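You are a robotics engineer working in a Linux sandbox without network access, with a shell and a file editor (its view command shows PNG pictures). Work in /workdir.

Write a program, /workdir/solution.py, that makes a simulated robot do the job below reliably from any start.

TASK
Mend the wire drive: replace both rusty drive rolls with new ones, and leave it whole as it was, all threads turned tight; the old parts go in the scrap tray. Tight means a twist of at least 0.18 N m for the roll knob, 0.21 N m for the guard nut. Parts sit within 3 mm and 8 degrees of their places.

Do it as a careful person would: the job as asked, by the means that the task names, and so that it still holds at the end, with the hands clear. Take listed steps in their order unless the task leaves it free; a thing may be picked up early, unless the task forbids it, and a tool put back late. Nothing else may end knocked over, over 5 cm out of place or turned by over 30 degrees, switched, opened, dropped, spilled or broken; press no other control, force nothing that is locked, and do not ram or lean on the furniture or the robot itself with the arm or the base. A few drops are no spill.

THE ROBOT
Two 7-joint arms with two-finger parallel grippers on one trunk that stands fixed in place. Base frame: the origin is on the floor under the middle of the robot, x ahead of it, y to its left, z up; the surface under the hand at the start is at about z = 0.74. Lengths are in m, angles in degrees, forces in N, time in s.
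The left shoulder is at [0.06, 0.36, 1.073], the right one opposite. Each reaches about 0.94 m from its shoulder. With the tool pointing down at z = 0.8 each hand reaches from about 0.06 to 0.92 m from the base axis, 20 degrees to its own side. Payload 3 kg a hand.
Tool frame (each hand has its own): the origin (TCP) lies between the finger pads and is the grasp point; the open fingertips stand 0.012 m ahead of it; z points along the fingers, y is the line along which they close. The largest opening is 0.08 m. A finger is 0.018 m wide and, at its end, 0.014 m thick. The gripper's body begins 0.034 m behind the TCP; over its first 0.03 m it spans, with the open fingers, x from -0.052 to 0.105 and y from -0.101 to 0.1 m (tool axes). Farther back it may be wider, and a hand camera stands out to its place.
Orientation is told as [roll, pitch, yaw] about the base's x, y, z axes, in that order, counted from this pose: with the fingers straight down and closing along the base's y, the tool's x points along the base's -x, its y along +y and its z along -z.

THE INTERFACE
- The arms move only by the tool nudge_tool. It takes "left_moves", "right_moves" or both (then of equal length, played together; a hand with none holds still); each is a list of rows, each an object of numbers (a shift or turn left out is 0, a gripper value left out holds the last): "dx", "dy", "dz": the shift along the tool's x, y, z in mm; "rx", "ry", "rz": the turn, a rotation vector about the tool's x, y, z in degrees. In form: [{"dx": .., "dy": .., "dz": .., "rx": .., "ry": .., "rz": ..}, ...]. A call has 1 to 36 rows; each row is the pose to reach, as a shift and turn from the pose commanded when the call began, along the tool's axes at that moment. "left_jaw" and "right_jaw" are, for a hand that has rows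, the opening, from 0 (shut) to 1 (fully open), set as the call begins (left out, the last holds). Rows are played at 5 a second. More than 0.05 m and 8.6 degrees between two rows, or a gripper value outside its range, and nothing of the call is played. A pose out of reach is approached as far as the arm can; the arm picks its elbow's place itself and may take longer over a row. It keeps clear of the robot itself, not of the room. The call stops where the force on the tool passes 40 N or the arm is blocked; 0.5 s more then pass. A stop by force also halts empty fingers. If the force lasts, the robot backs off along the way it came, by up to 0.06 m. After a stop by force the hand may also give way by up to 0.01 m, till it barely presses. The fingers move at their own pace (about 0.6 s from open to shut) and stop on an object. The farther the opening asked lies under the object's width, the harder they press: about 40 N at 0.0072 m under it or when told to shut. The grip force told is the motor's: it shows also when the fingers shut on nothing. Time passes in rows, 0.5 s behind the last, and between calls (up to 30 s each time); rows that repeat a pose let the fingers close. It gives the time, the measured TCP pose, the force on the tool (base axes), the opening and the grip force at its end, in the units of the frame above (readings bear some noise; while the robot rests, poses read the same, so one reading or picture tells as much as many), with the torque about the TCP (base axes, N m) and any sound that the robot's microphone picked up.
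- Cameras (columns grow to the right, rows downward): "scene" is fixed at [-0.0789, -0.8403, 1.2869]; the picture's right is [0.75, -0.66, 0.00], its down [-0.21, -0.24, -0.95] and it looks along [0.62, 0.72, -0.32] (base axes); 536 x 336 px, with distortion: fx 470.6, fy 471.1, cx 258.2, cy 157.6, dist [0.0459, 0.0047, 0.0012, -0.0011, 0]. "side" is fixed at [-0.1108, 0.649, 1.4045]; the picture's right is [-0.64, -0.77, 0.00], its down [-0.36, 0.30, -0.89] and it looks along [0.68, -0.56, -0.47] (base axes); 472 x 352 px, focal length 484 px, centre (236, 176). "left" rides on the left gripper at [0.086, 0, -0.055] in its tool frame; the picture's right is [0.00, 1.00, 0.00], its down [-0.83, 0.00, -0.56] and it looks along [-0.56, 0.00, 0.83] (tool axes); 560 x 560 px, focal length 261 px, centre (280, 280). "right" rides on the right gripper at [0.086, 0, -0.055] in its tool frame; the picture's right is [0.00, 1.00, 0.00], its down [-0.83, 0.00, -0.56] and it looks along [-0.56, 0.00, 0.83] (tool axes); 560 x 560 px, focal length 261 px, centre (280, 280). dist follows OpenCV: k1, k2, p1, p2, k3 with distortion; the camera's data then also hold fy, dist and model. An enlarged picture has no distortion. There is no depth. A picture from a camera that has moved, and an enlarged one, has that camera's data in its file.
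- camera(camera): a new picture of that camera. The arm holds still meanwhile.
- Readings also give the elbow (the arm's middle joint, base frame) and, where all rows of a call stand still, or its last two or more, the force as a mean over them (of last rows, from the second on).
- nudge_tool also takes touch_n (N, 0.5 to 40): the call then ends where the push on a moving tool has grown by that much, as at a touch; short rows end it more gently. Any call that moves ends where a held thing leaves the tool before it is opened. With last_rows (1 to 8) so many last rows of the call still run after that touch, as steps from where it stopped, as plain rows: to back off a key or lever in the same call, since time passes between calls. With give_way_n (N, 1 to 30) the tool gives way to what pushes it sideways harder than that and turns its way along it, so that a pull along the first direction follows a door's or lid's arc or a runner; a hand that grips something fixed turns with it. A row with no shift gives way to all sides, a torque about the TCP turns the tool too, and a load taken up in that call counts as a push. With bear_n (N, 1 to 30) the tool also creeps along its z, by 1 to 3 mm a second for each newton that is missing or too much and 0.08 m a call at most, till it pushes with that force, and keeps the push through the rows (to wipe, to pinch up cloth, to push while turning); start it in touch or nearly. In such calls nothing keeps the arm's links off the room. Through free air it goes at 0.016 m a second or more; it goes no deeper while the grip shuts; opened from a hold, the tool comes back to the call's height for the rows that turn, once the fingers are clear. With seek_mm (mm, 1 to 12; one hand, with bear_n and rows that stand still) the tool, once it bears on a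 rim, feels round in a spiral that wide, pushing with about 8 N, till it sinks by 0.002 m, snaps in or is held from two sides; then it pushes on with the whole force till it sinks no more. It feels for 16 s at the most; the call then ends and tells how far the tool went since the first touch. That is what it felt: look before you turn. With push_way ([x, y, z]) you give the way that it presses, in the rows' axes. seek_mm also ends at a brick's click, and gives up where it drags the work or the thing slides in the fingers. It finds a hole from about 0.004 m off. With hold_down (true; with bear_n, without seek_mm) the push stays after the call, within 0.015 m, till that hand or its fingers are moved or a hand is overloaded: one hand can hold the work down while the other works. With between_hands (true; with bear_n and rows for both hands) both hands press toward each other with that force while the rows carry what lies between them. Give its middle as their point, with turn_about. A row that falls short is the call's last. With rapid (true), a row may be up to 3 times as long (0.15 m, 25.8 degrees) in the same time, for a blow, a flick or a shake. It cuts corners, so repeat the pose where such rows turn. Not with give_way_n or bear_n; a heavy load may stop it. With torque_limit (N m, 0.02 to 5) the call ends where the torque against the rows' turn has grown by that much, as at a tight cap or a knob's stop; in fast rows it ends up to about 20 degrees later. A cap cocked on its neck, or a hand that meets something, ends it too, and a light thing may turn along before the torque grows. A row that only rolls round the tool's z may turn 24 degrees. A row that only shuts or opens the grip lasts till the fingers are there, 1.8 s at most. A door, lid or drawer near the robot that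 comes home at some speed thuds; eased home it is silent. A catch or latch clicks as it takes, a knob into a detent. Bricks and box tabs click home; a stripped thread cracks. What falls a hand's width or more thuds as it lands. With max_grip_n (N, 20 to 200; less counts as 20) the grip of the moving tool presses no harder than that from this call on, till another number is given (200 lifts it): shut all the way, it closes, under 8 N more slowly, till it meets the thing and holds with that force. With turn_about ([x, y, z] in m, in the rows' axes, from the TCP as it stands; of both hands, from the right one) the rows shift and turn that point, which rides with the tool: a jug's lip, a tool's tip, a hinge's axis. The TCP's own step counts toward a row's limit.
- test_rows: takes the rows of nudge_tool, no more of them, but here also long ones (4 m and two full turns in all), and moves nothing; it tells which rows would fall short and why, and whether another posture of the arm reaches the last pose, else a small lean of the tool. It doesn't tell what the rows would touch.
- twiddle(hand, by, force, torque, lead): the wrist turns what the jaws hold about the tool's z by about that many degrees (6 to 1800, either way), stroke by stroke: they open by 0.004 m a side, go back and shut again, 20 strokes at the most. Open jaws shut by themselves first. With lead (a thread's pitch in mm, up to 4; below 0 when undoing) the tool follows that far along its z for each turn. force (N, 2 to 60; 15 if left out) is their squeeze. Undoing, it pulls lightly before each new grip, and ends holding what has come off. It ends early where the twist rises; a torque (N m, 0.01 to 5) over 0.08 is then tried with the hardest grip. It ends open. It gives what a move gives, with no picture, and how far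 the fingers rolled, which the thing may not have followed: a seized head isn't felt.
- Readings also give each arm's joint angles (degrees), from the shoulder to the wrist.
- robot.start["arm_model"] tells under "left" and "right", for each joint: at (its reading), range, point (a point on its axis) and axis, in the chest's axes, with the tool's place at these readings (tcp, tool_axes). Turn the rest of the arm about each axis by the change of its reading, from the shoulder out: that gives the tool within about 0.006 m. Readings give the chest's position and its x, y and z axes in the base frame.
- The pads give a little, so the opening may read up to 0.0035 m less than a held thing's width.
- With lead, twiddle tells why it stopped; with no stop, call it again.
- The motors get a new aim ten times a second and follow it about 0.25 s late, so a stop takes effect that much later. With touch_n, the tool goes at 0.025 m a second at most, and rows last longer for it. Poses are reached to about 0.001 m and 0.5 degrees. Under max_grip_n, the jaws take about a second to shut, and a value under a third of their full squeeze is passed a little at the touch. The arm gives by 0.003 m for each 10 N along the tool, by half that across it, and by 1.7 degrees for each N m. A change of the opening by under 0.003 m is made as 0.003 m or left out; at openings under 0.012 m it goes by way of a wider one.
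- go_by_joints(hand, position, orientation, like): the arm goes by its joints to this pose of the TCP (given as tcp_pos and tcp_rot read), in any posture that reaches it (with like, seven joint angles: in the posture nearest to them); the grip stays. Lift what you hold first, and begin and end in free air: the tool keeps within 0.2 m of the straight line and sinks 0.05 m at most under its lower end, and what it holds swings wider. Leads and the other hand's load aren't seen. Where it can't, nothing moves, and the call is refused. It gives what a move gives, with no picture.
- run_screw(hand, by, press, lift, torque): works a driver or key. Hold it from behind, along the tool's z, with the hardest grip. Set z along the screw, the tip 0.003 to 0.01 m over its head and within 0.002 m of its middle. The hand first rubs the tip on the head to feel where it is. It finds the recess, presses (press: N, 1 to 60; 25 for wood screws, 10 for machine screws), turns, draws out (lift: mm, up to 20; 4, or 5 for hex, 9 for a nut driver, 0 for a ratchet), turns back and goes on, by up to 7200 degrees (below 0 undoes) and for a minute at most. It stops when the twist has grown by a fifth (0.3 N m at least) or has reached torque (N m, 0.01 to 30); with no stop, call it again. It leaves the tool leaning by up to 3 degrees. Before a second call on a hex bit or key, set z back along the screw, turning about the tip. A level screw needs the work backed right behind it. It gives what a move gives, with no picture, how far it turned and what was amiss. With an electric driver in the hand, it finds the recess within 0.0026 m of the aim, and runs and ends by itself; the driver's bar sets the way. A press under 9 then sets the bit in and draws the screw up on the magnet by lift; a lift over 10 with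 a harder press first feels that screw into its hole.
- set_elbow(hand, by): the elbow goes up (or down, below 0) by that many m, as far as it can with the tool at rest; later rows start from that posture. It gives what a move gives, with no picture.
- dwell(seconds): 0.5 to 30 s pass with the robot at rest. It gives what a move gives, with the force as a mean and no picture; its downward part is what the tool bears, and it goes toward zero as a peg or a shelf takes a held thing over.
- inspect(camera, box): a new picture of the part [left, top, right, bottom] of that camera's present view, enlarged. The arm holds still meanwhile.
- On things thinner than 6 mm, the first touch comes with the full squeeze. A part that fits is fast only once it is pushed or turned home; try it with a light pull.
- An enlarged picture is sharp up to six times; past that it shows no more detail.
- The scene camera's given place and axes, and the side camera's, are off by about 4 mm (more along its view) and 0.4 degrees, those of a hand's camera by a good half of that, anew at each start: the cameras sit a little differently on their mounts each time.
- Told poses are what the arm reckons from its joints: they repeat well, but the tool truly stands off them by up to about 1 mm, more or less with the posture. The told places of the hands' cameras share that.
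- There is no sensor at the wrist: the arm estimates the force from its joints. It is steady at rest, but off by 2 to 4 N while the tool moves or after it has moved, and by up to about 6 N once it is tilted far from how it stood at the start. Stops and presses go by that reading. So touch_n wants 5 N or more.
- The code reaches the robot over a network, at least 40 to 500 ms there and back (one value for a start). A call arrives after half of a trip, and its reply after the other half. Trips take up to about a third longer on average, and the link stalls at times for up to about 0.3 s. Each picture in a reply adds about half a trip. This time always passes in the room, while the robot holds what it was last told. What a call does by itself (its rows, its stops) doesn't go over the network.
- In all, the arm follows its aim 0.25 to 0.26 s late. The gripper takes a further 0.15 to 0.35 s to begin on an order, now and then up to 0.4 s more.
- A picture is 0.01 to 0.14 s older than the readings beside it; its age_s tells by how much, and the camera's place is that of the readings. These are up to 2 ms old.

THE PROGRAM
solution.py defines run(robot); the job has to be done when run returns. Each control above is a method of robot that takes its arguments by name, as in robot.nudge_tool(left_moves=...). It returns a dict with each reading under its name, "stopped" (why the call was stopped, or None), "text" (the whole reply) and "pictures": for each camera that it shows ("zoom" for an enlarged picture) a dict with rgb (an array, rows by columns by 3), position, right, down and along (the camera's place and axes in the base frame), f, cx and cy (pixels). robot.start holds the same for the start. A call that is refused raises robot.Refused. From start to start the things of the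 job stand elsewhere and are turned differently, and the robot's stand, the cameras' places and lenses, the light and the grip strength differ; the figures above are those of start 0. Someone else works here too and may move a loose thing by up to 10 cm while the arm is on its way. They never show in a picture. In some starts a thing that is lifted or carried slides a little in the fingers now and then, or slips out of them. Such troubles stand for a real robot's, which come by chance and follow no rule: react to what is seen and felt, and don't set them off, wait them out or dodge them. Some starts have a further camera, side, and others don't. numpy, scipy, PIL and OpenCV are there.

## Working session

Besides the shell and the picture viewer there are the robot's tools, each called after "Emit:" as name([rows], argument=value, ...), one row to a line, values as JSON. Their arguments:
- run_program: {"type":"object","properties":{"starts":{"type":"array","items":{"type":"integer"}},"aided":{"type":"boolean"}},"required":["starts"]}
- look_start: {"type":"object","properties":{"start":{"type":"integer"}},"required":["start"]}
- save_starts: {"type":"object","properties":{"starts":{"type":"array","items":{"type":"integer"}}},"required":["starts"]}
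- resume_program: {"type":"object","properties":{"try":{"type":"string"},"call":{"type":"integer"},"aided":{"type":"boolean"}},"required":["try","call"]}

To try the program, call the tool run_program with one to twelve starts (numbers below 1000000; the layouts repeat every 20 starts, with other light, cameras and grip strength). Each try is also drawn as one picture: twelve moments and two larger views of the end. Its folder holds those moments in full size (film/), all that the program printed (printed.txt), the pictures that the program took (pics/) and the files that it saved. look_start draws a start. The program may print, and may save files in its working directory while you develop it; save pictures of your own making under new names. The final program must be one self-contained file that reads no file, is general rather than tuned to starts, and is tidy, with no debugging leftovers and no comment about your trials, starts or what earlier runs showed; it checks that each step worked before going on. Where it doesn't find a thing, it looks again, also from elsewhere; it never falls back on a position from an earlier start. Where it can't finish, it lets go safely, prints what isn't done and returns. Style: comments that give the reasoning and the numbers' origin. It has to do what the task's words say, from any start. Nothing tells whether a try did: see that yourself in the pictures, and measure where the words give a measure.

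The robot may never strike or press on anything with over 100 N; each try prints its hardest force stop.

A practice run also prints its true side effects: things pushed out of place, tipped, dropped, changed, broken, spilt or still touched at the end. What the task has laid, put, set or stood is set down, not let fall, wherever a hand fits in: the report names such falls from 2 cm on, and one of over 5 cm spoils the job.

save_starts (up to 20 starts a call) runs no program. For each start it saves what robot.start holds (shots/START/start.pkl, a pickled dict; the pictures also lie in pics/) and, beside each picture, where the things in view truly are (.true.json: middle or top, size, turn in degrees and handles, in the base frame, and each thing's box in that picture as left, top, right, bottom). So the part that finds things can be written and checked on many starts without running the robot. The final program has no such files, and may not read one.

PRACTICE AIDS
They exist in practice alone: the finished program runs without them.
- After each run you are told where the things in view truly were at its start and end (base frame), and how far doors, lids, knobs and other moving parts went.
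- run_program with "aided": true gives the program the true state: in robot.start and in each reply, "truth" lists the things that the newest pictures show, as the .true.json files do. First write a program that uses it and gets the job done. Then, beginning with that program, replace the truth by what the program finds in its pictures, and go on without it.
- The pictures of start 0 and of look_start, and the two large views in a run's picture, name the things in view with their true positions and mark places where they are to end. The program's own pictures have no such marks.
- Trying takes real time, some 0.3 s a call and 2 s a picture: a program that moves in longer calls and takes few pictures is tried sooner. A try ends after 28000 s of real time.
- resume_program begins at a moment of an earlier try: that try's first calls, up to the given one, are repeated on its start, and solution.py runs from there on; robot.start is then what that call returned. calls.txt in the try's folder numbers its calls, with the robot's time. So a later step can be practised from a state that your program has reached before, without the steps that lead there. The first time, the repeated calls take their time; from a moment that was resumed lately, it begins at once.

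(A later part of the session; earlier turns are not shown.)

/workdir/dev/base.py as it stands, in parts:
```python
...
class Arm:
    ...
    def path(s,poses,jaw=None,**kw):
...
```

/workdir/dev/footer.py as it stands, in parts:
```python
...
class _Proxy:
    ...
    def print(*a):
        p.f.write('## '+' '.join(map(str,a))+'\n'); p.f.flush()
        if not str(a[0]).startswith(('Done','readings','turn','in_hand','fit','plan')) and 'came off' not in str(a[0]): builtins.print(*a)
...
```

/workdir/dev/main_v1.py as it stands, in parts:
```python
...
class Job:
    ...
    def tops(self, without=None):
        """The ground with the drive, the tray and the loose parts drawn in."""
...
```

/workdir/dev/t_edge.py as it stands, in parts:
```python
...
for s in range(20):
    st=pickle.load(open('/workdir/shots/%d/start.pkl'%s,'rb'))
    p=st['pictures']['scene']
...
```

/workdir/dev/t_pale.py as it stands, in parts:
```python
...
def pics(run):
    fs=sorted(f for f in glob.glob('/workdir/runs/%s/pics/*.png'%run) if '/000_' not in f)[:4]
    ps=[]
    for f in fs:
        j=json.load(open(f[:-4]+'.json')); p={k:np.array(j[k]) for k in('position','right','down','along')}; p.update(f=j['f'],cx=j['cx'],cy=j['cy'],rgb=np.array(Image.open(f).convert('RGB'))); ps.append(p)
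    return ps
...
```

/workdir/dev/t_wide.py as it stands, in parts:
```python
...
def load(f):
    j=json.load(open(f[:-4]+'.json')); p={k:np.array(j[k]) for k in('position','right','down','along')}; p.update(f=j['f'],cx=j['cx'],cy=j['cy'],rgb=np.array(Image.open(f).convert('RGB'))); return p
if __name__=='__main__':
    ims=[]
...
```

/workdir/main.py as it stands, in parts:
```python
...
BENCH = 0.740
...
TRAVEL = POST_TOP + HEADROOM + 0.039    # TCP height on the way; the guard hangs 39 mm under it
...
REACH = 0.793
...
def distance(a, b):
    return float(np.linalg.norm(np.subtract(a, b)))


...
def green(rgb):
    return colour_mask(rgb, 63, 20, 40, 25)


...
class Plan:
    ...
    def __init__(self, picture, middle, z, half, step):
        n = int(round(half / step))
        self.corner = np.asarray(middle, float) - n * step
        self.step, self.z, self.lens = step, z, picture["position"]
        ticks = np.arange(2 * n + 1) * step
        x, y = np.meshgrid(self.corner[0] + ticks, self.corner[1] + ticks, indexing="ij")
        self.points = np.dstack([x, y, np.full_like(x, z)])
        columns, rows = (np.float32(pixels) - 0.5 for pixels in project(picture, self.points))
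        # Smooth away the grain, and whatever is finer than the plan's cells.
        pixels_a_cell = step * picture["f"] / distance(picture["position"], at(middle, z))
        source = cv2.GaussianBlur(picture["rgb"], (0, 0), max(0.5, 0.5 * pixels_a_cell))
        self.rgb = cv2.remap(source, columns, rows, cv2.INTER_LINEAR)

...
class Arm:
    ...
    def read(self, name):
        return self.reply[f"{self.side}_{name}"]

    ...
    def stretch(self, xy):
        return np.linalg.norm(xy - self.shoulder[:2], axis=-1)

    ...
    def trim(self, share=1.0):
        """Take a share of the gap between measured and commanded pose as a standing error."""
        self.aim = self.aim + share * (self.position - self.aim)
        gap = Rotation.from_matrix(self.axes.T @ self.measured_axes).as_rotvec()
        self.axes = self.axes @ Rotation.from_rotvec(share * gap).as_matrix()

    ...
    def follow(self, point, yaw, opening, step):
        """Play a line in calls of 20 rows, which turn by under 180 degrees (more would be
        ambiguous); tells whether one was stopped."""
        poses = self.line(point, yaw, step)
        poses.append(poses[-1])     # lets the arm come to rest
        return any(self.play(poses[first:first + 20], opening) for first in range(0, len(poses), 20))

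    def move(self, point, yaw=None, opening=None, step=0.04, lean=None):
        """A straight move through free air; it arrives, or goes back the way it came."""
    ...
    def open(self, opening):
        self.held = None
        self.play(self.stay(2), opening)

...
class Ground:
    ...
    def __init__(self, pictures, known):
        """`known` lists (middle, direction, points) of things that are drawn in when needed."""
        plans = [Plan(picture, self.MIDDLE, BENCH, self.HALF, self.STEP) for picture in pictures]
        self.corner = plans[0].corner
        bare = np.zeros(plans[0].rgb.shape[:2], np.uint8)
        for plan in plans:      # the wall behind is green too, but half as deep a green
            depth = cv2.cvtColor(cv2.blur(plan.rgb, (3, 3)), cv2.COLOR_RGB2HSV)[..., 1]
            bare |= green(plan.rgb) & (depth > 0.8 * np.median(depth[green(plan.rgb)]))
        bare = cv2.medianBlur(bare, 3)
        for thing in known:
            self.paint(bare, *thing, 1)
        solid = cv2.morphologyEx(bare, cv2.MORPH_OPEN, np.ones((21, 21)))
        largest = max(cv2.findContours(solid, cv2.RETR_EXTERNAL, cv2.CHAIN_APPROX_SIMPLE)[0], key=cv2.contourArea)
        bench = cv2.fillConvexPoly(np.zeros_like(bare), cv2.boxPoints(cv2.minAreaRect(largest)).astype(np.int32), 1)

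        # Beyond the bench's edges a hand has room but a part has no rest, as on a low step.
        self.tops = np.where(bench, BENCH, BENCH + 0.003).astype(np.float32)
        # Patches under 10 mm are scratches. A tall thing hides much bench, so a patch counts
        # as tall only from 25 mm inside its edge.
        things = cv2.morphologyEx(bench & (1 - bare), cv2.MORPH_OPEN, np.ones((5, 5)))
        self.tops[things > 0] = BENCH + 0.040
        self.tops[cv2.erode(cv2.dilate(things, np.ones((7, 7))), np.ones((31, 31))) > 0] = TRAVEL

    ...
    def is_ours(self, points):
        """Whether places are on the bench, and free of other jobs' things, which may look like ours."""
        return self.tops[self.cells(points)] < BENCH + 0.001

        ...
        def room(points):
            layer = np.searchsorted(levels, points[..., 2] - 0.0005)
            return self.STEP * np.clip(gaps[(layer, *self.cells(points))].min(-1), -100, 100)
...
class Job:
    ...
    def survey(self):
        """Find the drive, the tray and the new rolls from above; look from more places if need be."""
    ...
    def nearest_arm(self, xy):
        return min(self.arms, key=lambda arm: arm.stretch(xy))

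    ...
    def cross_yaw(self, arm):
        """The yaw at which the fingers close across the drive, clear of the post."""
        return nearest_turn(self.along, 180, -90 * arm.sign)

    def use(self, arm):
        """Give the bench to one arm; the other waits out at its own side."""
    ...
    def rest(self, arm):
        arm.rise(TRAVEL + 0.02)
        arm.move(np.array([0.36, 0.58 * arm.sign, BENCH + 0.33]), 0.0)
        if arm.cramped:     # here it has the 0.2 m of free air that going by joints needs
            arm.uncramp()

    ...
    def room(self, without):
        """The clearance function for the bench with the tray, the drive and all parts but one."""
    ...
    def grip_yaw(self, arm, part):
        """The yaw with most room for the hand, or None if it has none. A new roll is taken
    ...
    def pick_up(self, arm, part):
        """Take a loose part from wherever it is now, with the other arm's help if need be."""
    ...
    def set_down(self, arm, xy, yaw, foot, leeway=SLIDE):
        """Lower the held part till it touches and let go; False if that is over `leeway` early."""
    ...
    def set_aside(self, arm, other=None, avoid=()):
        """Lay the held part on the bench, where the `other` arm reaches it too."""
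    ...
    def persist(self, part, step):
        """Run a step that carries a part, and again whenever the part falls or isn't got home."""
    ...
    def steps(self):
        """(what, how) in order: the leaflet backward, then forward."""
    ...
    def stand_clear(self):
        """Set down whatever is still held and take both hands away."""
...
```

View /workdir/v/m.png

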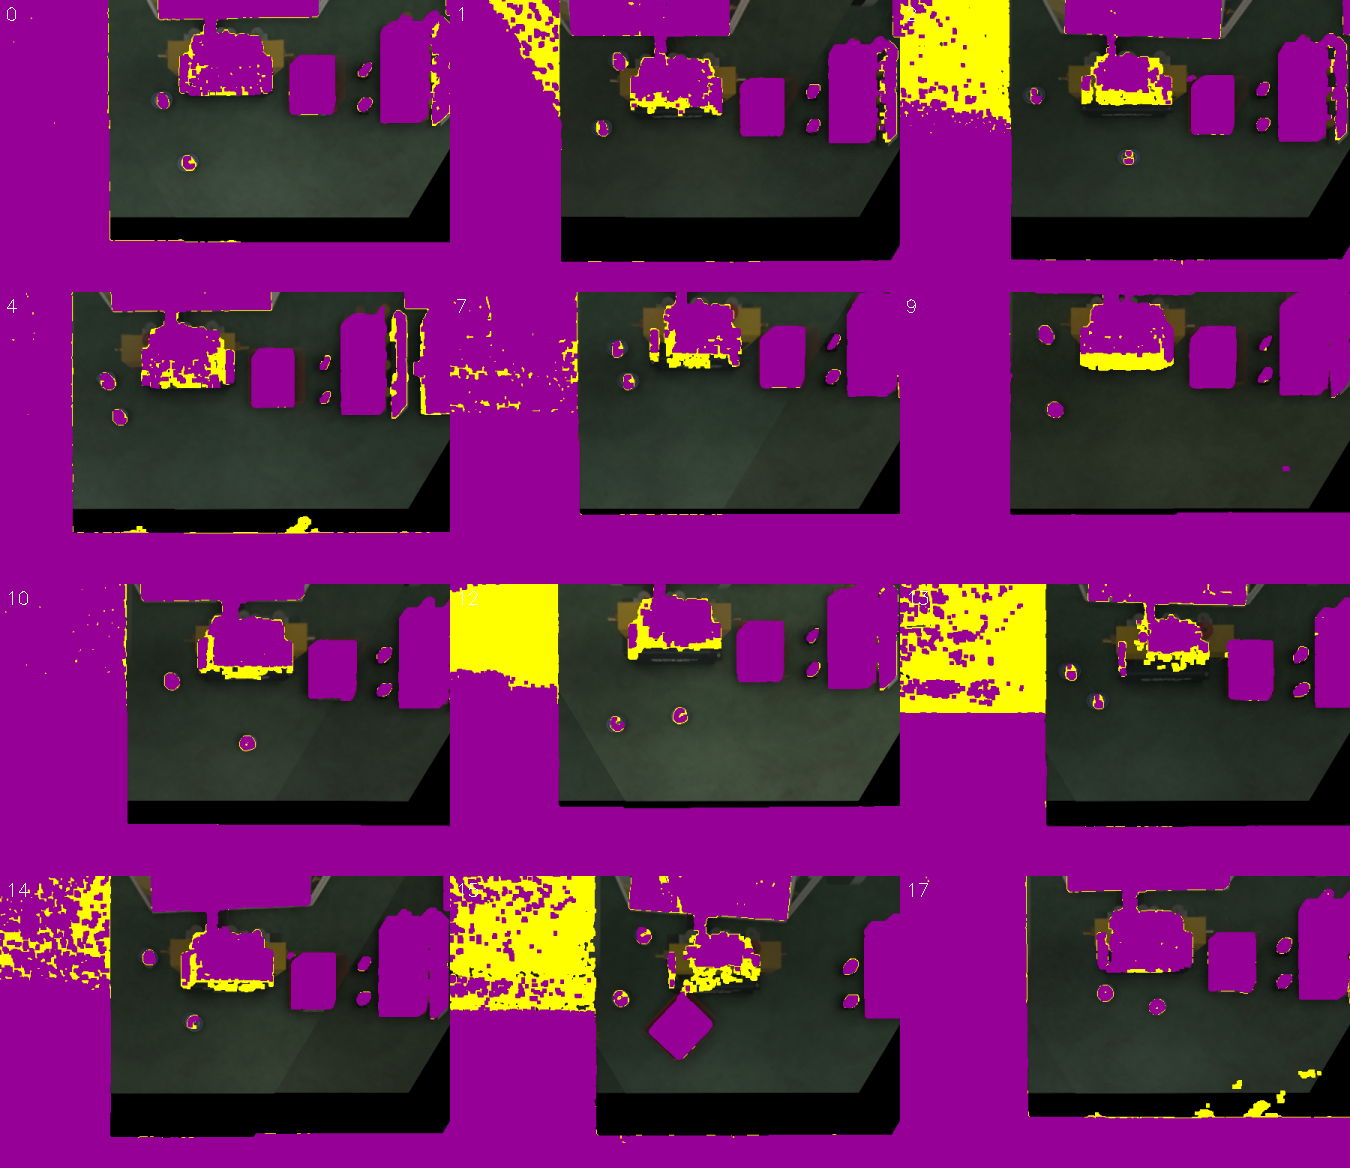

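```bash
cd /workdir && python - <<'E'
s=open('main.py').read()
s=s.replace('''        bare = np.zeros(plans[0].rgb.shape[:2], np.uint8)
        for plan in plans:      # the wall behind is green too, but half as deep a green
''','''        greenish = cv2.medianBlur(np.uint8(np.any([green(plan.rgb) for plan in plans], axis=0)), 3)
        bare = np.zeros_like(greenish)
        for plan in plans:      # the wall behind is green too, but half as deep a green
''')
s=s.replace('''        # Patches under 10 mm are scratches. A tall thing hides much bench, so a patch counts
        # as tall only from 25 mm inside its edge.
        things = cv2.morphologyEx(bench & (1 - bare), cv2.MORPH_OPEN, np.ones((5, 5)))
        self.tops[things > 0] = BENCH + 0.040
''','''        # Patches under 10 mm are scratches, and those that are pale green all over are wear.
        things, cores = (cv2.morphologyEx(bench & (1 - mask), cv2.MORPH_OPEN, np.ones((5, 5)))
                         for mask in (bare, bare | greenish))
        things &= cv2.dilate(cores, np.ones((15, 15)))
        self.tops[things > 0] = BENCH + 0.040
        # A tall thing hides much bench, so a patch counts as tall only from 25 mm inside its edge.
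''')
open('main.py','w').write(s)
E
cat > dev/t_g2.py <<'E'
import sys,json,glob,pickle; sys.path.insert(0,'/workdir')
import main
from main import *
from PIL import Image
def pics(run):
    fs=sorted(f for f in glob.glob('/workdir/runs/%s/pics/*.png'%run) if '/000_' not in f)[:4]
    ps=[]
    for f in fs:
        j=json.load(open(f[:-4]+'.json')); p={k:np.array(j[k]) for k in('position','right','down','along')}; p.update(f=j['f'],cx=j['cx'],cy=j['cy'],rgb=np.array(Image.open(f).convert('RGB'))); ps.append(p)
    return ps
def job_of(run):
    s=int(run.split('start')[1])%20; ps=pics(run)
    class R: pass
    r=R(); r.start=pickle.load(open('/workdir/shots/%d/start.pkl'%s,'rb')); job=Job(r)
    it=iter([ps[:2],ps[2:]]); job.overview=lambda *a:list(next(it))
    for a in job.arms: a.look=lambda *x:None
    job.measure=lambda *a:True; og=main.guard_direction; main.guard_direction=lambda *a:90.
    job.survey(); main.guard_direction=og
    return job,ps
if __name__=='__main__':
    ims=[]
    for run in sys.argv[1:]:
        job,ps=job_of(run); keep={}
        oc=job.ground.clearance; job.ground.clearance=lambda t:(keep.update(t=t),oc(t))[1]
        job.room(None); t=keep['t']
        im=cv2.applyColorMap(np.clip((t-BENCH)*1500+(t>BENCH+.001)*30,0,255).astype(np.uint8),cv2.COLORMAP_VIRIDIS)[150:520,50:600][::-1,::-1].copy()
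        im=cv2.resize(im,None,fx=.7,fy=.7,interpolation=cv2.INTER_AREA)
        cv2.putText(im,run,(5,250),0,.5,(255,255,255)); ims.append(im)
        print(run,[[job.grip_yaw(a,r) is not None for a in job.arms if a.stretch(r.xy)<REACH] for r in job.new_rolls])
    while len(ims)%3: ims.append(ims[0]*0)
    cv2.imwrite('/workdir/v/m.png',np.vstack([np.hstack(ims[i:i+3]) for i in range(0,len(ims),3)]))
E
python dev/t_g2.py $(cd runs; ls -d 045_*)
```

```text
045_start0 [[True], [True, True]]
045_start1 [[True], [True, True]]
045_start10 [[True, True], [True]]
045_start12 [[True, True], [True, True]]
045_start13 [[True, True], [True]]
045_start14 [[True, True], [True]]
045_start15 [[True], [True, True]]
045_start17 [[True, True], [True, True]]
045_start2 [[True, True], [True]]
045_start4 [[True], [True]]
045_start7 [[True], [True]]
045_start9 [[True], [True, True]]
```

View /workdir/v/m.png

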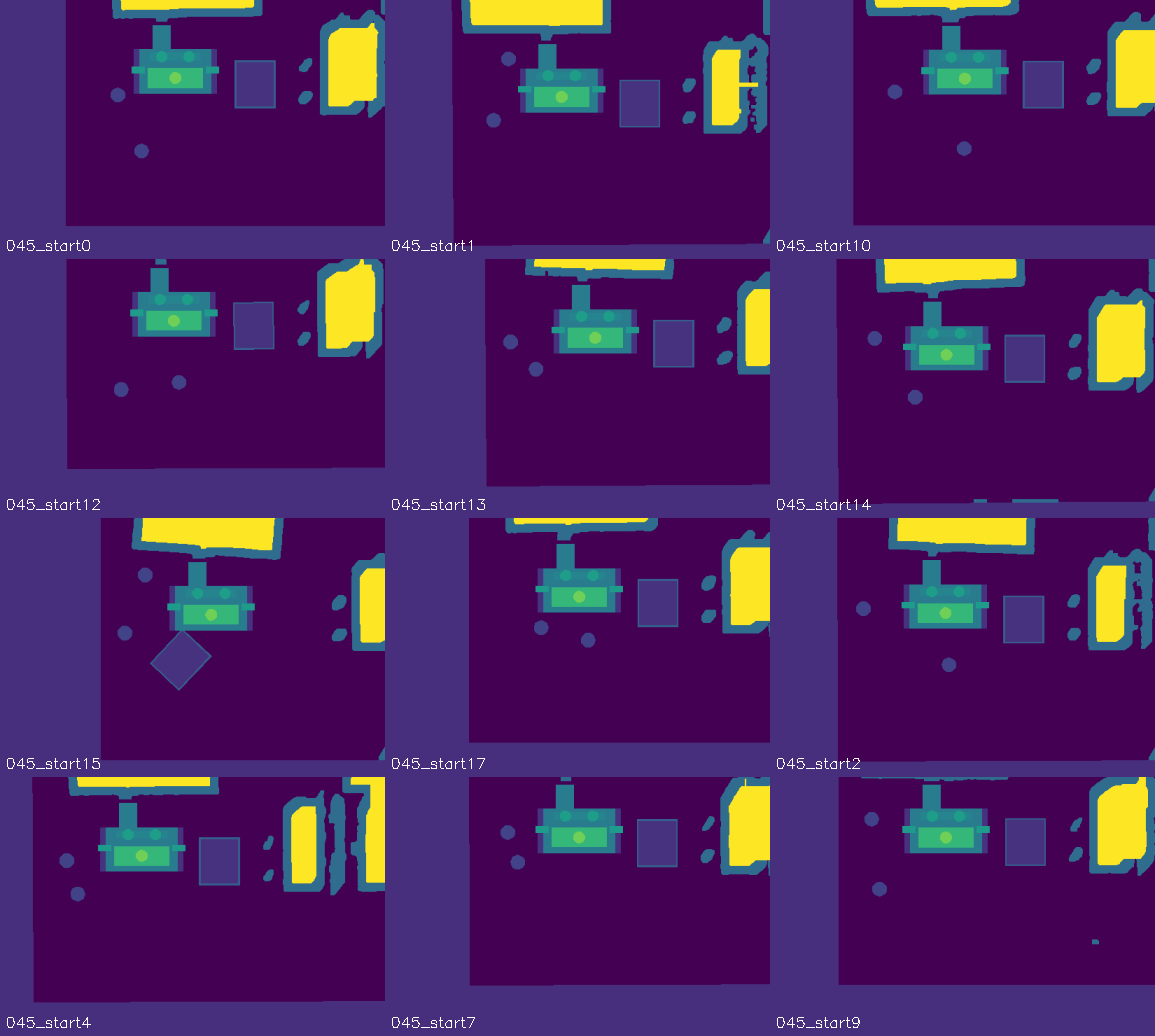

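```bash
cd /workdir && cat > dev/x_front.py <<'E'


def run(robot):
    job=Job(robot)
    rng=np.random.default_rng(int(1e4*abs(robot.start['left_tcp_pos'][0])+1e5*abs(robot.start['right_tcp_pos'][1])))
    for what,how in job.steps()[:3]: how()
    g=job.ground; edge=next(x for x in np.arange(.2,.5,.002) if g.is_ours(np.array([x,0,0]))); out=[]
    for part,dx in ((job.guard,.07),(job.post.fastener,.035),(job.new_rolls[0],.045)):
        arm=job.post.arm if part is job.guard else job.nearest_arm(part.xy)
        y=rng.uniform(-.15,.2)
        while any(distance(o.xy,(edge+dx,y))<.15 for o in job.parts if o is not part): y=rng.uniform(-.15,.2)
        def put():
            job.pick_up(arm,part)
            return job.set_down(arm,np.array([edge+dx,y]),job.cross_yaw(arm),BENCH)
        try:
            job.persist(part,put); n0=robot.n
            part.xy=part.xy+(.12,0.02); part.lost=True
            def step():
                a=job.nearest_arm(part.xy); job.pick_up(a,part); job.set_aside(a); return True
            job.persist(part,step); out.append('%s@%.2f,%.2f:%d-%d'%(part.kind.name,edge+dx,y,n0,robot.n))
        except (Unfinished,robot.Refused) as e:
            out.append('[%s@%.2f,%.2f FAIL@%d %s]'%(part.kind.name,edge+dx,y,robot.n,e)); job.stand_clear()
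    print('; '.join(out))
    job.stand_clear()
E
cat main.py dev/x_front.py dev/footer.py > solution.py
```

```text
(no output)
```

Emit:
run_program(starts=[14,1,2,10,7], aided=true)

```text
start 14: the program ran to its end; ended at 677 s after 345 calls; force stops 0; side effects: none; picture: runs/046_start14/film.png
truly, at the start (base frame, m): new drive roll middle [0.712, 0.2, 0.747], turned -143.0 degrees; new drive roll middle [0.544, 0.084, 0.747], turned -3.0 degrees; roll guard middle [0.666, -0.005, 0.812], turned -90.0 degrees; guard nut middle [0.666, -0.005, 0.844], turned -90.0 degrees; rusty drive roll middle [0.666, 0.034, 0.803], turned -90.0 degrees; rusty drive roll middle [0.666, -0.044, 0.803], turned -90.0 degrees; scrap tray top [0.646, -0.23, 0.744], turned -90.0 degrees; star knob middle [0.596, -0.363, 0.753], turned -90.0 degrees; stop pin middle [0.588, -0.436, 0.775], turned -90.0 degrees; stop pin middle [0.65, -0.436, 0.775], turned -90.0 degrees; star knob middle [0.686, -0.363, 0.753], turned -90.0 degrees; scrap tray middle [0.646, -0.23, 0.755], turned -90.0 degrees; stop pin middle [0.712, -0.436, 0.775], turned -90.0 degrees; stop pin middle [0.588, -0.494, 0.775], turned -90.0 degrees; stop pin middle [0.65, -0.494, 0.775], turned -90.0 degrees; stop pin middle [0.774, -0.436, 0.775], turned -90.0 degrees
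truly, at the end (base frame, m): new drive roll middle [0.712, 0.2, 0.747], turned -143.0 degrees; new drive roll middle [0.379, 0.19, 0.747], turned -90.0 degrees; roll guard middle [0.368, 0.032, 0.762], turned -98.0 degrees; roll knob middle [0.666, 0.034, 0.818], turned -90.0 degrees; roll knob middle [0.666, -0.044, 0.818], turned -90.0 degrees; guard nut middle [0.379, -0.11, 0.75], turned -147.0 degrees; rusty drive roll middle [0.666, 0.034, 0.803], turned -90.0 degrees; rusty drive roll middle [0.666, -0.044, 0.803], turned -90.0 degrees; scrap tray top [0.646, -0.23, 0.744], turned -90.0 degrees; stop pin middle [0.588, -0.494, 0.775], turned -90.0 degrees; stop pin middle [0.588, -0.436, 0.775], turned -90.0 degrees; stop pin middle [0.65, -0.494, 0.775], turned -90.0 degrees; stop pin middle [0.65, -0.436, 0.775], turned -90.0 degrees; star knob middle [0.596, -0.363, 0.753], turned -90.0 degrees
Trying again, for the guard nut slipped out of the left hand.
Trying again, for the guard nut slipped out of the right hand.
Trying again, for the left hand can't get to [0.289 0.192 0.811].
Trying again, for the left hand can't get to [0.289 0.192 0.811].
guard@0.31,0.03:93-143; guard nut@0.28,-0.11:222-260; [new roll@0.29,0.19 FAIL@331 the left hand can't get to [0.289 0.192 0.811]]
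real 409

start 1: the simulator could not run this start; take another

start 2: the simulator could not run this start; take another

start 10: the program ran to its end; ended at 505 s after 279 calls; force stops 0; side effects: none; picture: runs/046_start10/film.png
truly, at the start (base frame, m): new drive roll middle [0.67, 0.137, 0.747], turned 31.0 degrees; new drive roll middle [0.51, -0.061, 0.747], turned 21.0 degrees; roll guard middle [0.716, -0.055, 0.812], turned -90.0 degrees; guard nut middle [0.716, -0.055, 0.844], turned -90.0 degrees; rusty drive roll middle [0.716, -0.016, 0.803], turned -90.0 degrees; rusty drive roll middle [0.716, -0.094, 0.803], turned -90.0 degrees; scrap tray top [0.696, -0.28, 0.744], turned -90.0 degrees; star knob middle [0.646, -0.413, 0.753], turned -90.0 degrees; stop pin middle [0.638, -0.486, 0.775], turned -90.0 degrees; scrap tray middle [0.696, -0.28, 0.755], turned -90.0 degrees; stop pin middle [0.638, -0.544, 0.775], turned -90.0 degrees; stop pin middle [0.7, -0.486, 0.775], turned -90.0 degrees; star knob middle [0.736, -0.413, 0.753], turned -90.0 degrees; wire drive leaflet middle [0.984, 0.007, 0.873], turned -89.0 degrees
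truly, at the end (base frame, m): new drive roll middle [0.67, 0.137, 0.747], turned 31.0 degrees; new drive roll middle [0.381, 0.178, 0.747], turned 89.0 degrees; roll guard middle [0.38, -0.14, 0.762], turned -90.0 degrees; roll knob middle [0.716, -0.016, 0.818], turned -90.0 degrees; roll knob middle [0.716, -0.094, 0.818], turned -90.0 degrees; guard nut middle [0.38, 0.028, 0.75], turned -93.0 degrees; rusty drive roll middle [0.716, -0.016, 0.803], turned -90.0 degrees; rusty drive roll middle [0.716, -0.094, 0.803], turned -90.0 degrees; scrap tray top [0.696, -0.28, 0.744], turned -90.0 degrees; stop pin middle [0.638, -0.544, 0.775], turned -90.0 degrees; stop pin middle [0.638, -0.486, 0.775], turned -90.0 degrees; stop pin middle [0.7, -0.544, 0.775], turned -90.0 degrees
guard@0.37,-0.14:93-126; guard nut@0.33,0.09:156-217; new roll@0.34,0.18:235-275
real 316

start 7: the simulator could not run this start; take another
```

```bash
cd /workdir && cp main.py solution.py && ls -la --time-style=full-iso runs/046_* | head -60; for s in 1 2 7; do tail -3 runs/046_start$s/log.txt 2>/dev/null; done; sed -n '/^28[0-9] /,/^335 /p' runs/046_start14/log.txt | cut -c1-260 | tail -50
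```

```text
runs/046_start1:
total 140
drwxr-xr-x   4 agent agent  4096 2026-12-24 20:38:20.730942270 +0000 .
drwxr-xr-x 145 agent agent  4096 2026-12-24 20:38:33.494942809 +0000 ..
drwxr-xr-x   2 agent agent 12288 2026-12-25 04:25:00.320123246 +0000 .link
-rw-r--r--   1 agent agent 20218 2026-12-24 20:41:57.234951402 +0000 log.txt
drwxr-xr-x   2 agent agent  4096 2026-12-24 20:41:43.868188124 +0000 pics
-rw-r--r--   1 agent agent     0 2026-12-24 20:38:20.301153302 +0000 printed.txt
-rw-r--r--   1 agent agent 90793 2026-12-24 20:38:19.932133538 +0000 solution.py

runs/046_start10:
total 1548
drwxr-xr-x   4 agent agent    4096 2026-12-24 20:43:50.766956191 +0000 .
drwxr-xr-x 145 agent agent    4096 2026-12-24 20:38:33.494942809 +0000 ..
-rw-r--r--   1 agent agent    6070 1970-01-01 00:00:00.000000000 +0000 calls.txt
drwxr-xr-x   2 agent agent    4096 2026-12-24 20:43:49.978956158 +0000 film
-rw-r--r--   1 agent agent 1421534 1970-01-01 00:00:00.000000000 +0000 film.png
-rw-r--r--   1 agent agent   29351 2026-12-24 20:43:36.422955586 +0000 log.txt
drwxr-xr-x   2 agent agent    4096 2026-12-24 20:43:17.046087330 +0000 pics
-rw-r--r--   1 agent agent      90 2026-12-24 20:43:36.422955586 +0000 printed.txt
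-rw-r--r--   1 agent agent   90793 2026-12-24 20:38:19.742847643 +0000 solution.py

runs/046_start14:
total 1508
drwxr-xr-x   4 agent agent    4096 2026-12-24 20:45:40.414960816 +0000 .
drwxr-xr-x 145 agent agent    4096 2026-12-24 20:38:33.494942809 +0000 ..
-rw-r--r--   1 agent agent    7600 1970-01-01 00:00:00.000000000 +0000 calls.txt
drwxr-xr-x   2 agent agent    4096 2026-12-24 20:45:37.858960708 +0000 film
-rw-r--r--   1 agent agent 1374964 1970-01-01 00:00:00.000000000 +0000 film.png
-rw-r--r--   1 agent agent   37452 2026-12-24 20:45:23.526960103 +0000 log.txt
drwxr-xr-x   2 agent agent    4096 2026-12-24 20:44:58.421040149 +0000 pics
-rw-r--r--   1 agent agent     397 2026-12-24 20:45:23.526960103 +0000 printed.txt
-rw-r--r--   1 agent agent   90793 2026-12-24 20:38:33.500363063 +0000 solution.py

runs/046_start2:
total 160
drwxr-xr-x   4 agent agent  4096 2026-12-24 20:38:20.946942280 +0000 .
drwxr-xr-x 145 agent agent  4096 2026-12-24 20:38:33.494942809 +0000 ..
drwxr-xr-x   2 agent agent 20480 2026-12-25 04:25:00.628123259 +0000 .link
-rw-r--r--   1 agent agent 25480 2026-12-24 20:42:58.570953989 +0000 log.txt
drwxr-xr-x   2 agent agent  4096 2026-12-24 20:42:45.552926115 +0000 pics
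-rw-r--r--   1 agent agent    66 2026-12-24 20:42:18.446952297 +0000 printed.txt
-rw-r--r--   1 agent agent 90793 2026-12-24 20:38:20.303668584 +0000 solution.py

runs/046_start7:
total 140
drwxr-xr-x   4 agent agent  4096 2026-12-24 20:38:20.894942277 +0000 .
drwxr-xr-x 145 agent agent  4096 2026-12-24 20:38:33.494942809 +0000 ..
drwxr-xr-x   2 agent agent 12288 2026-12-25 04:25:00.440123251 +0000 .link
-rw-r--r--   1 agent agent 20421 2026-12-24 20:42:01.222951570 +0000 log.txt
drwxr-xr-x   2 agent agent  4096 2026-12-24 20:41:48.501555378 +0000 pics
-rw-r--r--   1 agent agent     0 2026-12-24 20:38:20.432860786 +0000 printed.txt
-rw-r--r--   1 agent agent 90793 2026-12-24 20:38:20.084643137 +0000 solution.py
187 327s L set_down/lower/feel {'touch_n': 6} p380.0,109.3,757.1 r-0.1,-0.2,-90.1 F2,-1,0 Tz-0.02 o32.4/39 STOP[stopped in row 20 (left hand): touch]  <guard_nut 380,109,750 y-91 t0>
188 328s L set_aside/set_down/open {'left_jaw': 0.525} p380.0,109.2,757.1 r-0.1,-0.2,-90.1 F2,-1,-0 Tz0.00 o42.5/0  
189 329s L move/follow/<genexpr>  p379.5,109.7,799.6 r-0.1,-0.1,-90.1 F1,-1,0 Tz-0.18 o42.5/0  
246 450s L set_down/lower/feel {'touch_n': 6} p379.8,89.3,757.0 r0.0,0.1,-90.2 F-1,-0,-0 Tz0.14 o32.0/43 STOP[stopped in row 19 (left hand): touch]  <guard_nut 380,89,750 y-111 t0>
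247 452s L set_aside/set_down/open {'left_jaw': 0.525} p379.8,89.3,756.9 r0.0,0.1,-90.2 F-0,-0,-0 Tz0.14 o42.1/0  
248 453s L move/follow/<genexpr>  p379.2,89.7,799.8 r0.0,0.1,-90.1 F-1,1,-0 Tz0.05 o42.1/0  
190 337s R set_down/lower/feel {'touch_n': 6} p410.0,-110.2,756.9 r-0.1,0.3,89.8 F-0,0,1 Tz0.13 o32.5/40 STOP[stopped in row 20 (right hand): touch]  <guard_nut 410,-110,750 y-88 t0>
191 338s R set_aside/set_down/open {'right_jaw': 0.525} p410.0,-110.2,756.9 r-0.1,0.3,89.8 F-0,0,1 Tz0.13 o42.4/0  
192 340s R move/follow/<genexpr>  p409.9,-109.9,799.8 r-0.1,0.3,89.8 F-0,2,-2 Tz0.00 o42.4/0  
289 580s L move/follow/<genexpr> {'left_jaw': 0.7} p380.2,188.7,905.2 r0.2,-0.2,-90.5 F-0,-0,-1 Tz0.01 o56.3/0  
290 581s L move/follow/<genexpr> {'left_jaw': 0.7} p379.5,189.5,855.9 r0.1,-0.2,-90.2 F-1,-2,-2 Tz0.10 o56.3/0  
291 L me/measure/sight/look inspect
## measure new roll True [379.2 188.7] dir -0.4
292 583s L move/follow/<genexpr>  p380.4,190.0,903.3 r0.1,-0.3,-90.2 F1,-2,-2 Tz0.00 o56.3/0  
293 584s L move/follow/<genexpr> {'left_jaw': 0.7} p379.2,188.0,903.3 r-0.3,0.1,-90.3 F1,-1,-3 Tz0.00 o56.3/0  
294 585s L move/follow/<genexpr> {'left_jaw': 0.7} p379.4,188.1,855.0 r0.0,-0.2,-90.8 F-1,-2,-1 Tz0.05 o56.3/0  
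295 587s L move/follow/<genexpr>  p379.8,189.0,808.5 r-0.1,-0.2,-90.3 F-2,-2,-1 Tz-0.07 o56.3/0  
296 591s L close_on/lower/feel {'touch_n': 10} p378.9,188.7,755.4 r0.2,0.2,-90.3 F-0,-2,-1 Tz0.07 o56.3/0  
297 593s L pick_up/close_on/shut {'left_jaw': 0.0} p378.9,188.7,755.5 r0.2,0.2,-90.3 F-1,-2,-1 Tz0.08 o39.2/34  
298 594s L move/follow/<genexpr>  p379.2,189.0,783.9 r0.2,0.2,-90.3 F-1,-1,-4 Tz0.03 o39.2/35   <new_roll 379,189,775 y-90 t0>
299 596s L move/follow/<genexpr>  p379.7,188.8,902.5 r-0.3,-0.1,-90.3 F-2,-2,-4 Tz0.07 o39.2/36   <new_roll 379,189,894 y-90 t1>
300 597s L move/follow/<genexpr>  p289.0,192.4,902.9 r0.1,0.0,-90.3 F-0,-0,-4 Tz-0.04 o39.2/35   <new_roll 289,193,894 y-90 t0>
301 599s L move/follow/<genexpr>  p288.9,192.5,814.9 r0.0,0.0,-90.2 F-2,-2,-2 Tz-0.09 o39.2/35   <new_roll 289,193,807 y-90 t0>
302 600s L move/follow/<genexpr>  p288.8,192.6,814.7 r0.1,0.0,-90.2 F-1,-2,-2 Tz0.01 o39.2/35   <new_roll 288,193,806 y-90 t0>
303 601s L move/follow/<genexpr>  p288.9,192.5,814.8 r0.1,0.0,-90.2 F-1,-1,-3 Tz0.02 o39.2/35  
304 602s L move/follow/<genexpr>  p288.9,192.5,814.8 r0.1,0.0,-90.2 F-1,-2,-2 Tz0.01 o39.2/36  
305 603s L move/follow/<genexpr>  p289.1,192.8,903.7 r-0.1,0.0,-90.2 F-1,0,-5 Tz-0.03 o39.2/35   <new_roll 289,193,895 y-90 t0>
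## Trying again, for the left hand can't get to [0.289 0.192 0.811].
306 604s L move/follow/<genexpr>  p289.1,192.8,903.3 r-0.1,0.0,-90.3 F-0,0,-5 Tz0.00 o39.2/34  
307 607s L move/follow/<genexpr>  p380.0,189.7,902.6 r-0.1,0.0,-90.3 F-3,-2,-3 Tz0.01 o39.2/35   <new_roll 380,190,894 y-90 t0>
308 608s L move/follow/<genexpr>  p380.0,189.8,811.3 r-0.1,0.0,-90.3 F-1,2,-3 Tz0.02 o39.2/35   <new_roll 380,190,803 y-90 t0>
309 613s L set_down/lower/feel {'touch_n': 6} p379.9,189.7,755.5 r-0.1,0.0,-90.3 F-1,-1,0 Tz0.00 o39.2/35 STOP[stopped in row 19 (left hand): touch]  <new_roll 379,190,747 y-90 t0>
310 615s L set_aside/set_down/open {'left_jaw': 0.625} p380.4,190.4,755.5 r-0.1,0.0,-90.3 F-1,-2,-0 Tz-0.03 o50.1/0   <new_roll 380,190,747 y-90 t0>
311 616s L move/follow/<genexpr>  p379.9,189.7,799.7 r-0.1,0.0,-90.3 F-1,-2,-1 Tz0.16 o50.1/0  
312 619s L move/follow/<genexpr>  p379.2,190.1,953.0 r-0.1,0.0,-90.2 F-2,-1,-2 Tz-0.07 o50.1/0  
313 622s L move/follow/<genexpr>  p359.4,580.3,1070.0 r-0.1,-0.2,0.2 F-2,-3,-3 Tz-0.06 o50.1/0  
314 624s L sight/use/rest/uncramp {'hand': 'left', 'position': [0.3597, 0.5801499999999999, 1.07], 'orientation': [0.0, 0.0, 0.0], 'like': [13.9, -10.2, 5.4, 133.3, 1.2, 57.0, 18.6]} p359.7,579.9,1069.8 r0.1,0.1,-0.1 F-2,-0,-3 Tz0.12 o50.1/0  
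315 627s L move/follow/<genexpr> {'left_jaw': 0.7} p380.4,189.3,903.8 r0.0,-0.1,-90.2 F-2,1,-3 Tz0.05 o56.3/0  
316 628s L move/follow/<genexpr> {'left_jaw': 0.7} p380.7,189.4,854.3 r0.1,-0.2,-90.5 F-2,-1,-1 Tz0.04 o56.3/0  
317 L me/measure/sight/look inspect
## measure new roll True [380.1 189.8] dir -0.3
318 630s L move/follow/<genexpr>  p380.8,189.6,903.7 r0.2,-0.2,-90.5 F-0,-2,-2 Tz0.24 o56.3/0  
319 631s L move/follow/<genexpr> {'left_jaw': 0.7} p379.9,190.4,903.3 r-0.3,0.1,-90.0 F-1,-2,-2 Tz0.08 o56.3/0  
320 633s L move/follow/<genexpr> {'left_jaw': 0.7} p380.3,189.3,854.2 r0.2,0.3,-90.6 F-2,-1,-2 Tz0.01 o56.3/0  
321 634s L move/follow/<genexpr>  p380.2,190.0,807.9 r0.0,-0.1,-90.0 F-2,-1,-1 Tz-0.01 o56.3/0  
322 638s L close_on/lower/feel {'touch_n': 10} p380.0,189.7,754.5 r0.0,-0.1,-90.1 F-0,-3,-1 Tz0.01 o56.3/0  
323 641s L pick_up/close_on/shut {'left_jaw': 0.0} p380.0,189.8,754.6 r0.0,-0.1,-90.5 F-0,-3,-1 Tz-0.03 o39.2/35  
324 642s L move/follow/<genexpr>  p380.1,189.5,784.0 r0.0,-0.1,-90.5 F-1,-0,-4 Tz0.01 o39.2/35   <new_roll 380,190,776 y-90 t0>
325 644s L move/follow/<genexpr>  p379.8,190.5,902.9 r0.0,-0.1,-90.4 F-1,-1,-3 Tz0.01 o39.2/35   <new_roll 380,191,895 y-90 t0>
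326 645s L move/follow/<genexpr>  p289.0,192.2,903.1 r-0.1,0.2,-89.9 F-0,-2,-2 Tz0.04 o39.2/35  
327 647s L move/follow/<genexpr>  p289.7,192.1,815.2 r0.1,0.1,-90.3 F-1,-1,-0 Tz0.04 o39.2/35   <new_roll 289,193,808 y-90 t0>
328 648s L move/follow/<genexpr>  p289.4,192.2,815.1 r0.1,0.1,-90.3 F-1,-1,-1 Tz0.03 o39.2/35  
329 649s L move/follow/<genexpr>  p289.4,192.2,815.1 r0.1,0.1,-90.3 F-1,-1,-0 Tz0.03 o39.2/35  
330 650s L move/follow/<genexpr>  p289.4,192.2,815.1 r0.1,0.1,-90.3 F-1,-1,-0 Tz0.02 o39.2/35  
331 651s L move/follow/<genexpr>  p289.0,192.3,903.0 r0.1,0.1,-90.3 F-1,0,-5 Tz0.00 o39.2/35  
332 654s L move/follow/<genexpr>  p380.2,190.0,903.0 r0.1,0.1,-90.4 F-2,-0,-3 Tz0.15 o39.2/35  
333 655s L move/follow/<genexpr>  p379.5,190.0,811.2 r-0.2,-0.3,-90.3 F-2,-2,-4 Tz0.10 o39.2/35  
334 660s L set_down/lower/feel {'touch_n': 6} p379.3,189.2,754.6 r0.1,0.1,-90.3 F-0,-1,-0 Tz0.21 o39.2/35 STOP[stopped in row 19 (left hand): touch] 
335 662s L set_aside/set_down/open {'left_jaw': 0.625} p379.3,189.3,754.6 r0.1,0.1,-90.3 F0,-1,-1 Tz0.21 o50.1/0  
```

```bash
cd /workdir && python - <<'E'
import re,numpy as np
for s in (1,2,7):
    t=open('runs/046_start%d/log.txt'%s).read()
    g=re.findall(r'<roll_guard (-?\d+),(-?\d+)',t)[-1]; n=re.findall(r'<guard_nut (-?\d+),(-?\d+)',t)[-1]
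    x={1:.238,2:.244,7:.344}[s]+.045; ys=np.linspace(-.15,.2,351)
    d=np.min([np.hypot(int(p[0])/1000-x,int(p[1])/1000-ys) for p in(g,n)],0)
    print(s,'guard',g,'nut',n,'largest gap the loop could draw %.3f (it wanted 0.150)'%d.max())
E
grep -n "while " main.py; ps aux --sort=-%cpu | head -4 | cut -c1-160
cat > dev/x_near.py <<'E'


def run(robot):
    job=Job(robot); arm=job.arms[0]; job.use(arm)
    arm.move(np.array([.42,.19,TRAVEL]),-90.)
    for y in (0.0,.1,.19,.3):
        for x in (.26,.29,.32,.35):
            shift=1000*arm.axes.T@(np.array([x,y,.754])-arm.aim)
            r=robot.test_rows(left_moves=[dict(dx=float(shift[0]),dy=float(shift[1]),dz=float(shift[2]))])
            print(x,y,'%.3f'%arm.stretch(np.array([x,y])),r['text'][:200].replace('\n',' '))
    job.stand_clear()
E
cat main.py dev/x_near.py > solution.py
```

```text
1 guard ('379', '-39') nut ('380', '109') largest gap the loop could draw 0.147 (it wanted 0.150)
2 guard ('380', '-89') nut ('380', '89') largest gap the loop could draw 0.144 (it wanted 0.150)
7 guard ('420', '120') nut ('410', '-110') largest gap the loop could draw 0.118 (it wanted 0.150)
970:        the hand while the part doesn't, and the upright part shows more in a flatter view;
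1382:        while turns < 2 * THREAD_TURNS:
1425:        while turns < 2 * THREAD_TURNS:
1461:        while arm.yaw - 3 > end and twist < kind.tight + 0.2:
1675:        while steps:
USER       PID %CPU %MEM    VSZ   RSS TTY      STAT START   TIME COMMAND
root         1  0.4  0.3  66096 14052 ?        S<Ll Dec24   4:14 /process_api --firecracker-init --addr 0.0.0.0:2024 --max-ws-buffer-size 32768 --block-local-co
root      9315  0.1  0.0      0     0 ?        I    04:25   0:00 [kdamond.0]
```

Emit:
run_program(starts=[14], aided=true)

```text
start 14: the program ran to its end; ended at 18 s after 23 calls; force stops 0; side effects: none; picture: runs/047_start14/film.png
truly, at the start (base frame, m): new drive roll middle [0.712, 0.2, 0.747], turned -143.0 degrees; new drive roll middle [0.544, 0.084, 0.747], turned -3.0 degrees; roll guard middle [0.666, -0.005, 0.812], turned -90.0 degrees; guard nut middle [0.666, -0.005, 0.844], turned -90.0 degrees; rusty drive roll middle [0.666, 0.034, 0.803], turned -90.0 degrees; rusty drive roll middle [0.666, -0.044, 0.803], turned -90.0 degrees; scrap tray top [0.646, -0.23, 0.744], turned -90.0 degrees; star knob middle [0.596, -0.363, 0.753], turned -90.0 degrees; stop pin middle [0.588, -0.436, 0.775], turned -90.0 degrees; stop pin middle [0.65, -0.436, 0.775], turned -90.0 degrees; star knob middle [0.686, -0.363, 0.753], turned -90.0 degrees; scrap tray middle [0.646, -0.23, 0.755], turned -90.0 degrees; stop pin middle [0.712, -0.436, 0.775], turned -90.0 degrees; stop pin middle [0.588, -0.494, 0.775], turned -90.0 degrees; stop pin middle [0.65, -0.494, 0.775], turned -90.0 degrees; stop pin middle [0.774, -0.436, 0.775], turned -90.0 degrees
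truly, at the end (base frame, m): new drive roll middle [0.712, 0.2, 0.747], turned -143.0 degrees; new drive roll middle [0.544, 0.084, 0.747], turned -3.0 degrees; roll guard middle [0.666, -0.005, 0.812], turned -90.0 degrees; guard nut middle [0.666, -0.005, 0.844], turned -90.0 degrees; rusty drive roll middle [0.666, 0.034, 0.803], turned -90.0 degrees; rusty drive roll middle [0.666, -0.044, 0.803], turned -90.0 degrees; scrap tray top [0.646, -0.23, 0.744], turned -90.0 degrees; stop pin middle [0.588, -0.494, 0.775], turned -90.0 degrees; stop pin middle [0.588, -0.436, 0.775], turned -90.0 degrees; stop pin middle [0.65, -0.494, 0.775], turned -90.0 degrees; stop pin middle [0.65, -0.436, 0.775], turned -90.0 degrees; star knob middle [0.596, -0.363, 0.753], turned -90.0 degrees
0.26 0.0 0.412 every row is in reach
0.29 0.0 0.427 every row is in reach
0.32 0.0 0.444 every row is in reach
0.35 0.0 0.462 every row is in reach
0.26 0.1 0.328 every row is in reach
0.29 0.1 0.347 every row is in reach
0.32 0.1 0.368 every row is in reach
0.35 0.1 0.389 every row is in reach
0.26 0.19 0.262 every row is in reach
0.29 0.19 0.286 every row is in reach
0.32 0.19 0.311 every row is in reach
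0.35 0.19 0.336 every row is in reach
0.26 0.3 0.209 every row is in reach
0.29 0.3 0.238 every row is in reach
0.32 0.3 0.267 every row is in reach
0.35 0.3 0.296 every row is in reach
```

```bash
cd /workdir && cat > dev/x_near.py <<'E'


def run(robot):
    job=Job(robot); arm=job.arms[0]; job.use(arm)
    print([j['range'] for j in robot.start['arm_model']['left']['joints']] if 'joints' in robot.start['arm_model']['left'] else str(robot.start['arm_model']['left'])[:900])
    for x,y in ((.35,.19),(.32,.19),(.29,.19),(.26,.19),(.32,.28),(.29,.1),(.26,.1),(.26,0)):
        job.rest(arm)
        try:
            arm.move(np.array([x,y,TRAVEL]),-90.)
        except Blocked as e: print(x,y,e); continue
        arm.follow(np.array([x,y,.765]),-90.,None,.02)
        ex=[l for l in arm.reply['text'].split('\n') if not l.startswith(('left','right','chest','clock'))]
        print(x,y,'%.3f'%arm.stretch(np.array([x,y])),np.round(arm.position,3),arm.read('joint angles'),arm.read('elbow'),ex)
        arm.trim()
    job.stand_clear()
E
cat main.py dev/x_near.py > solution.py
```

```text
(no output)
```

Emit:
run_program(starts=[14], aided=true)

```text
start 14: the program ran to its end; ended at 111 s after 42 calls; force stops 0; side effects: none; picture: runs/048_start14/film.png
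truly, at the start (base frame, m): new drive roll middle [0.712, 0.2, 0.747], turned -143.0 degrees; new drive roll middle [0.544, 0.084, 0.747], turned -3.0 degrees; roll guard middle [0.666, -0.005, 0.812], turned -90.0 degrees; guard nut middle [0.666, -0.005, 0.844], turned -90.0 degrees; rusty drive roll middle [0.666, 0.034, 0.803], turned -90.0 degrees; rusty drive roll middle [0.666, -0.044, 0.803], turned -90.0 degrees; scrap tray top [0.646, -0.23, 0.744], turned -90.0 degrees; star knob middle [0.596, -0.363, 0.753], turned -90.0 degrees; stop pin middle [0.588, -0.436, 0.775], turned -90.0 degrees; stop pin middle [0.65, -0.436, 0.775], turned -90.0 degrees; star knob middle [0.686, -0.363, 0.753], turned -90.0 degrees; scrap tray middle [0.646, -0.23, 0.755], turned -90.0 degrees; stop pin middle [0.712, -0.436, 0.775], turned -90.0 degrees; stop pin middle [0.588, -0.494, 0.775], turned -90.0 degrees; stop pin middle [0.65, -0.494, 0.775], turned -90.0 degrees; stop pin middle [0.774, -0.436, 0.775], turned -90.0 degrees
truly, at the end (base frame, m): new drive roll middle [0.712, 0.2, 0.747], turned -143.0 degrees; new drive roll middle [0.544, 0.084, 0.747], turned -3.0 degrees; roll guard middle [0.666, -0.005, 0.812], turned -90.0 degrees; guard nut middle [0.666, -0.005, 0.844], turned -90.0 degrees; rusty drive roll middle [0.666, 0.034, 0.803], turned -90.0 degrees; rusty drive roll middle [0.666, -0.044, 0.803], turned -90.0 degrees; scrap tray top [0.646, -0.23, 0.744], turned -90.0 degrees; stop pin middle [0.588, -0.494, 0.775], turned -90.0 degrees; stop pin middle [0.588, -0.436, 0.775], turned -90.0 degrees; stop pin middle [0.65, -0.494, 0.775], turned -90.0 degrees; stop pin middle [0.65, -0.436, 0.775], turned -90.0 degrees; star knob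 middle [0.596, -0.363, 0.753], turned -90.0 degrees
{'at': [13.93, -10.25, 5.4, 133.26, 1.15, 56.98, 18.6], 'range': [[-164.0, 164.0], [-99.0, 99.0], [-164.0, 164.0], [6.0, 174.0], [-164.0, 164.0], [-33.0, 179.0], [-209.0, 119.0]], 'point': [[0.06, 0.36, 0.0], [0.06, 0.36, 0.0], [0.0054, 0.3735, 0.311], [0.082, 0.3465, 0.3256], [0.4291, 0.2279, 0.1853], [0.4291, 0.2279, 0.1853], [0.5125, 0.1998, 0.0782]], 'axis': [[0.0, 0.0, -1.0], [0.2407, 0.9706, 0.0], [0.1727, -0.0428, -0.984], [0.3295, 0.944, 0.0167], [-0.7943, 0.2676, 0.5454], [0.3192, 0.9477, -0.0001], [0.0005, -0.0001, 1.0]], 'slides': [False, False, False, False, False, False, False], 'tcp': [0.5124, 0.1998, -0.0218], 'tool_axes': [[-1.0, 0.0002, 0.0006], [0.0002, 1.0, 0.0001], [-0.0005, 0.0001, -1.0]]}
0.35 0.19 0.336 [0.351 0.19  0.766] [35.2, 15.5, -0.6, 163.7, 16.6, 0.9, -71.8] [0.195, 0.2657, 1.3551] []
0.32 0.19 0.311 [0.321 0.19  0.765] [52.1, 15.7, -5.2, 163.5, 55.9, 1.7, -98.9] [0.1671, 0.2352, 1.3551] []
0.29 0.19 0.286 [0.29  0.189 0.813] [105.3, -4.7, -79.2, 173.8, -32.0, 8.4, -32.0] [0.141, 0.349, 1.3891] []
0.26 0.19 the left hand can't get to [0.26  0.19  0.903]
0.32 0.28 0.272 [0.32  0.28  0.765] [-56.4, -64.4, 111.7, 165.8, 104.4, 60.0, -131.0] [-0.0411, 0.0692, 1.182] []
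0.29 0.1 0.347 [0.29  0.101 0.764] [-35.0, -72.6, 109.5, 154.1, 99.8, 66.0, -98.2] [-0.149, 0.1181, 1.1409] []
0.26 0.1 0.328 [0.26  0.1   0.765] [-31.1, -64.3, 110.9, 157.0, 98.6, 58.2, -95.7] [-0.1552, 0.1401, 1.1829] []
0.26 0 0.412 [0.26  0.    0.764] [-37.5, -60.3, 113.3, 143.3, 88.6, 52.9, -83.9] [-0.124, 0.1231, 1.2009] []
```

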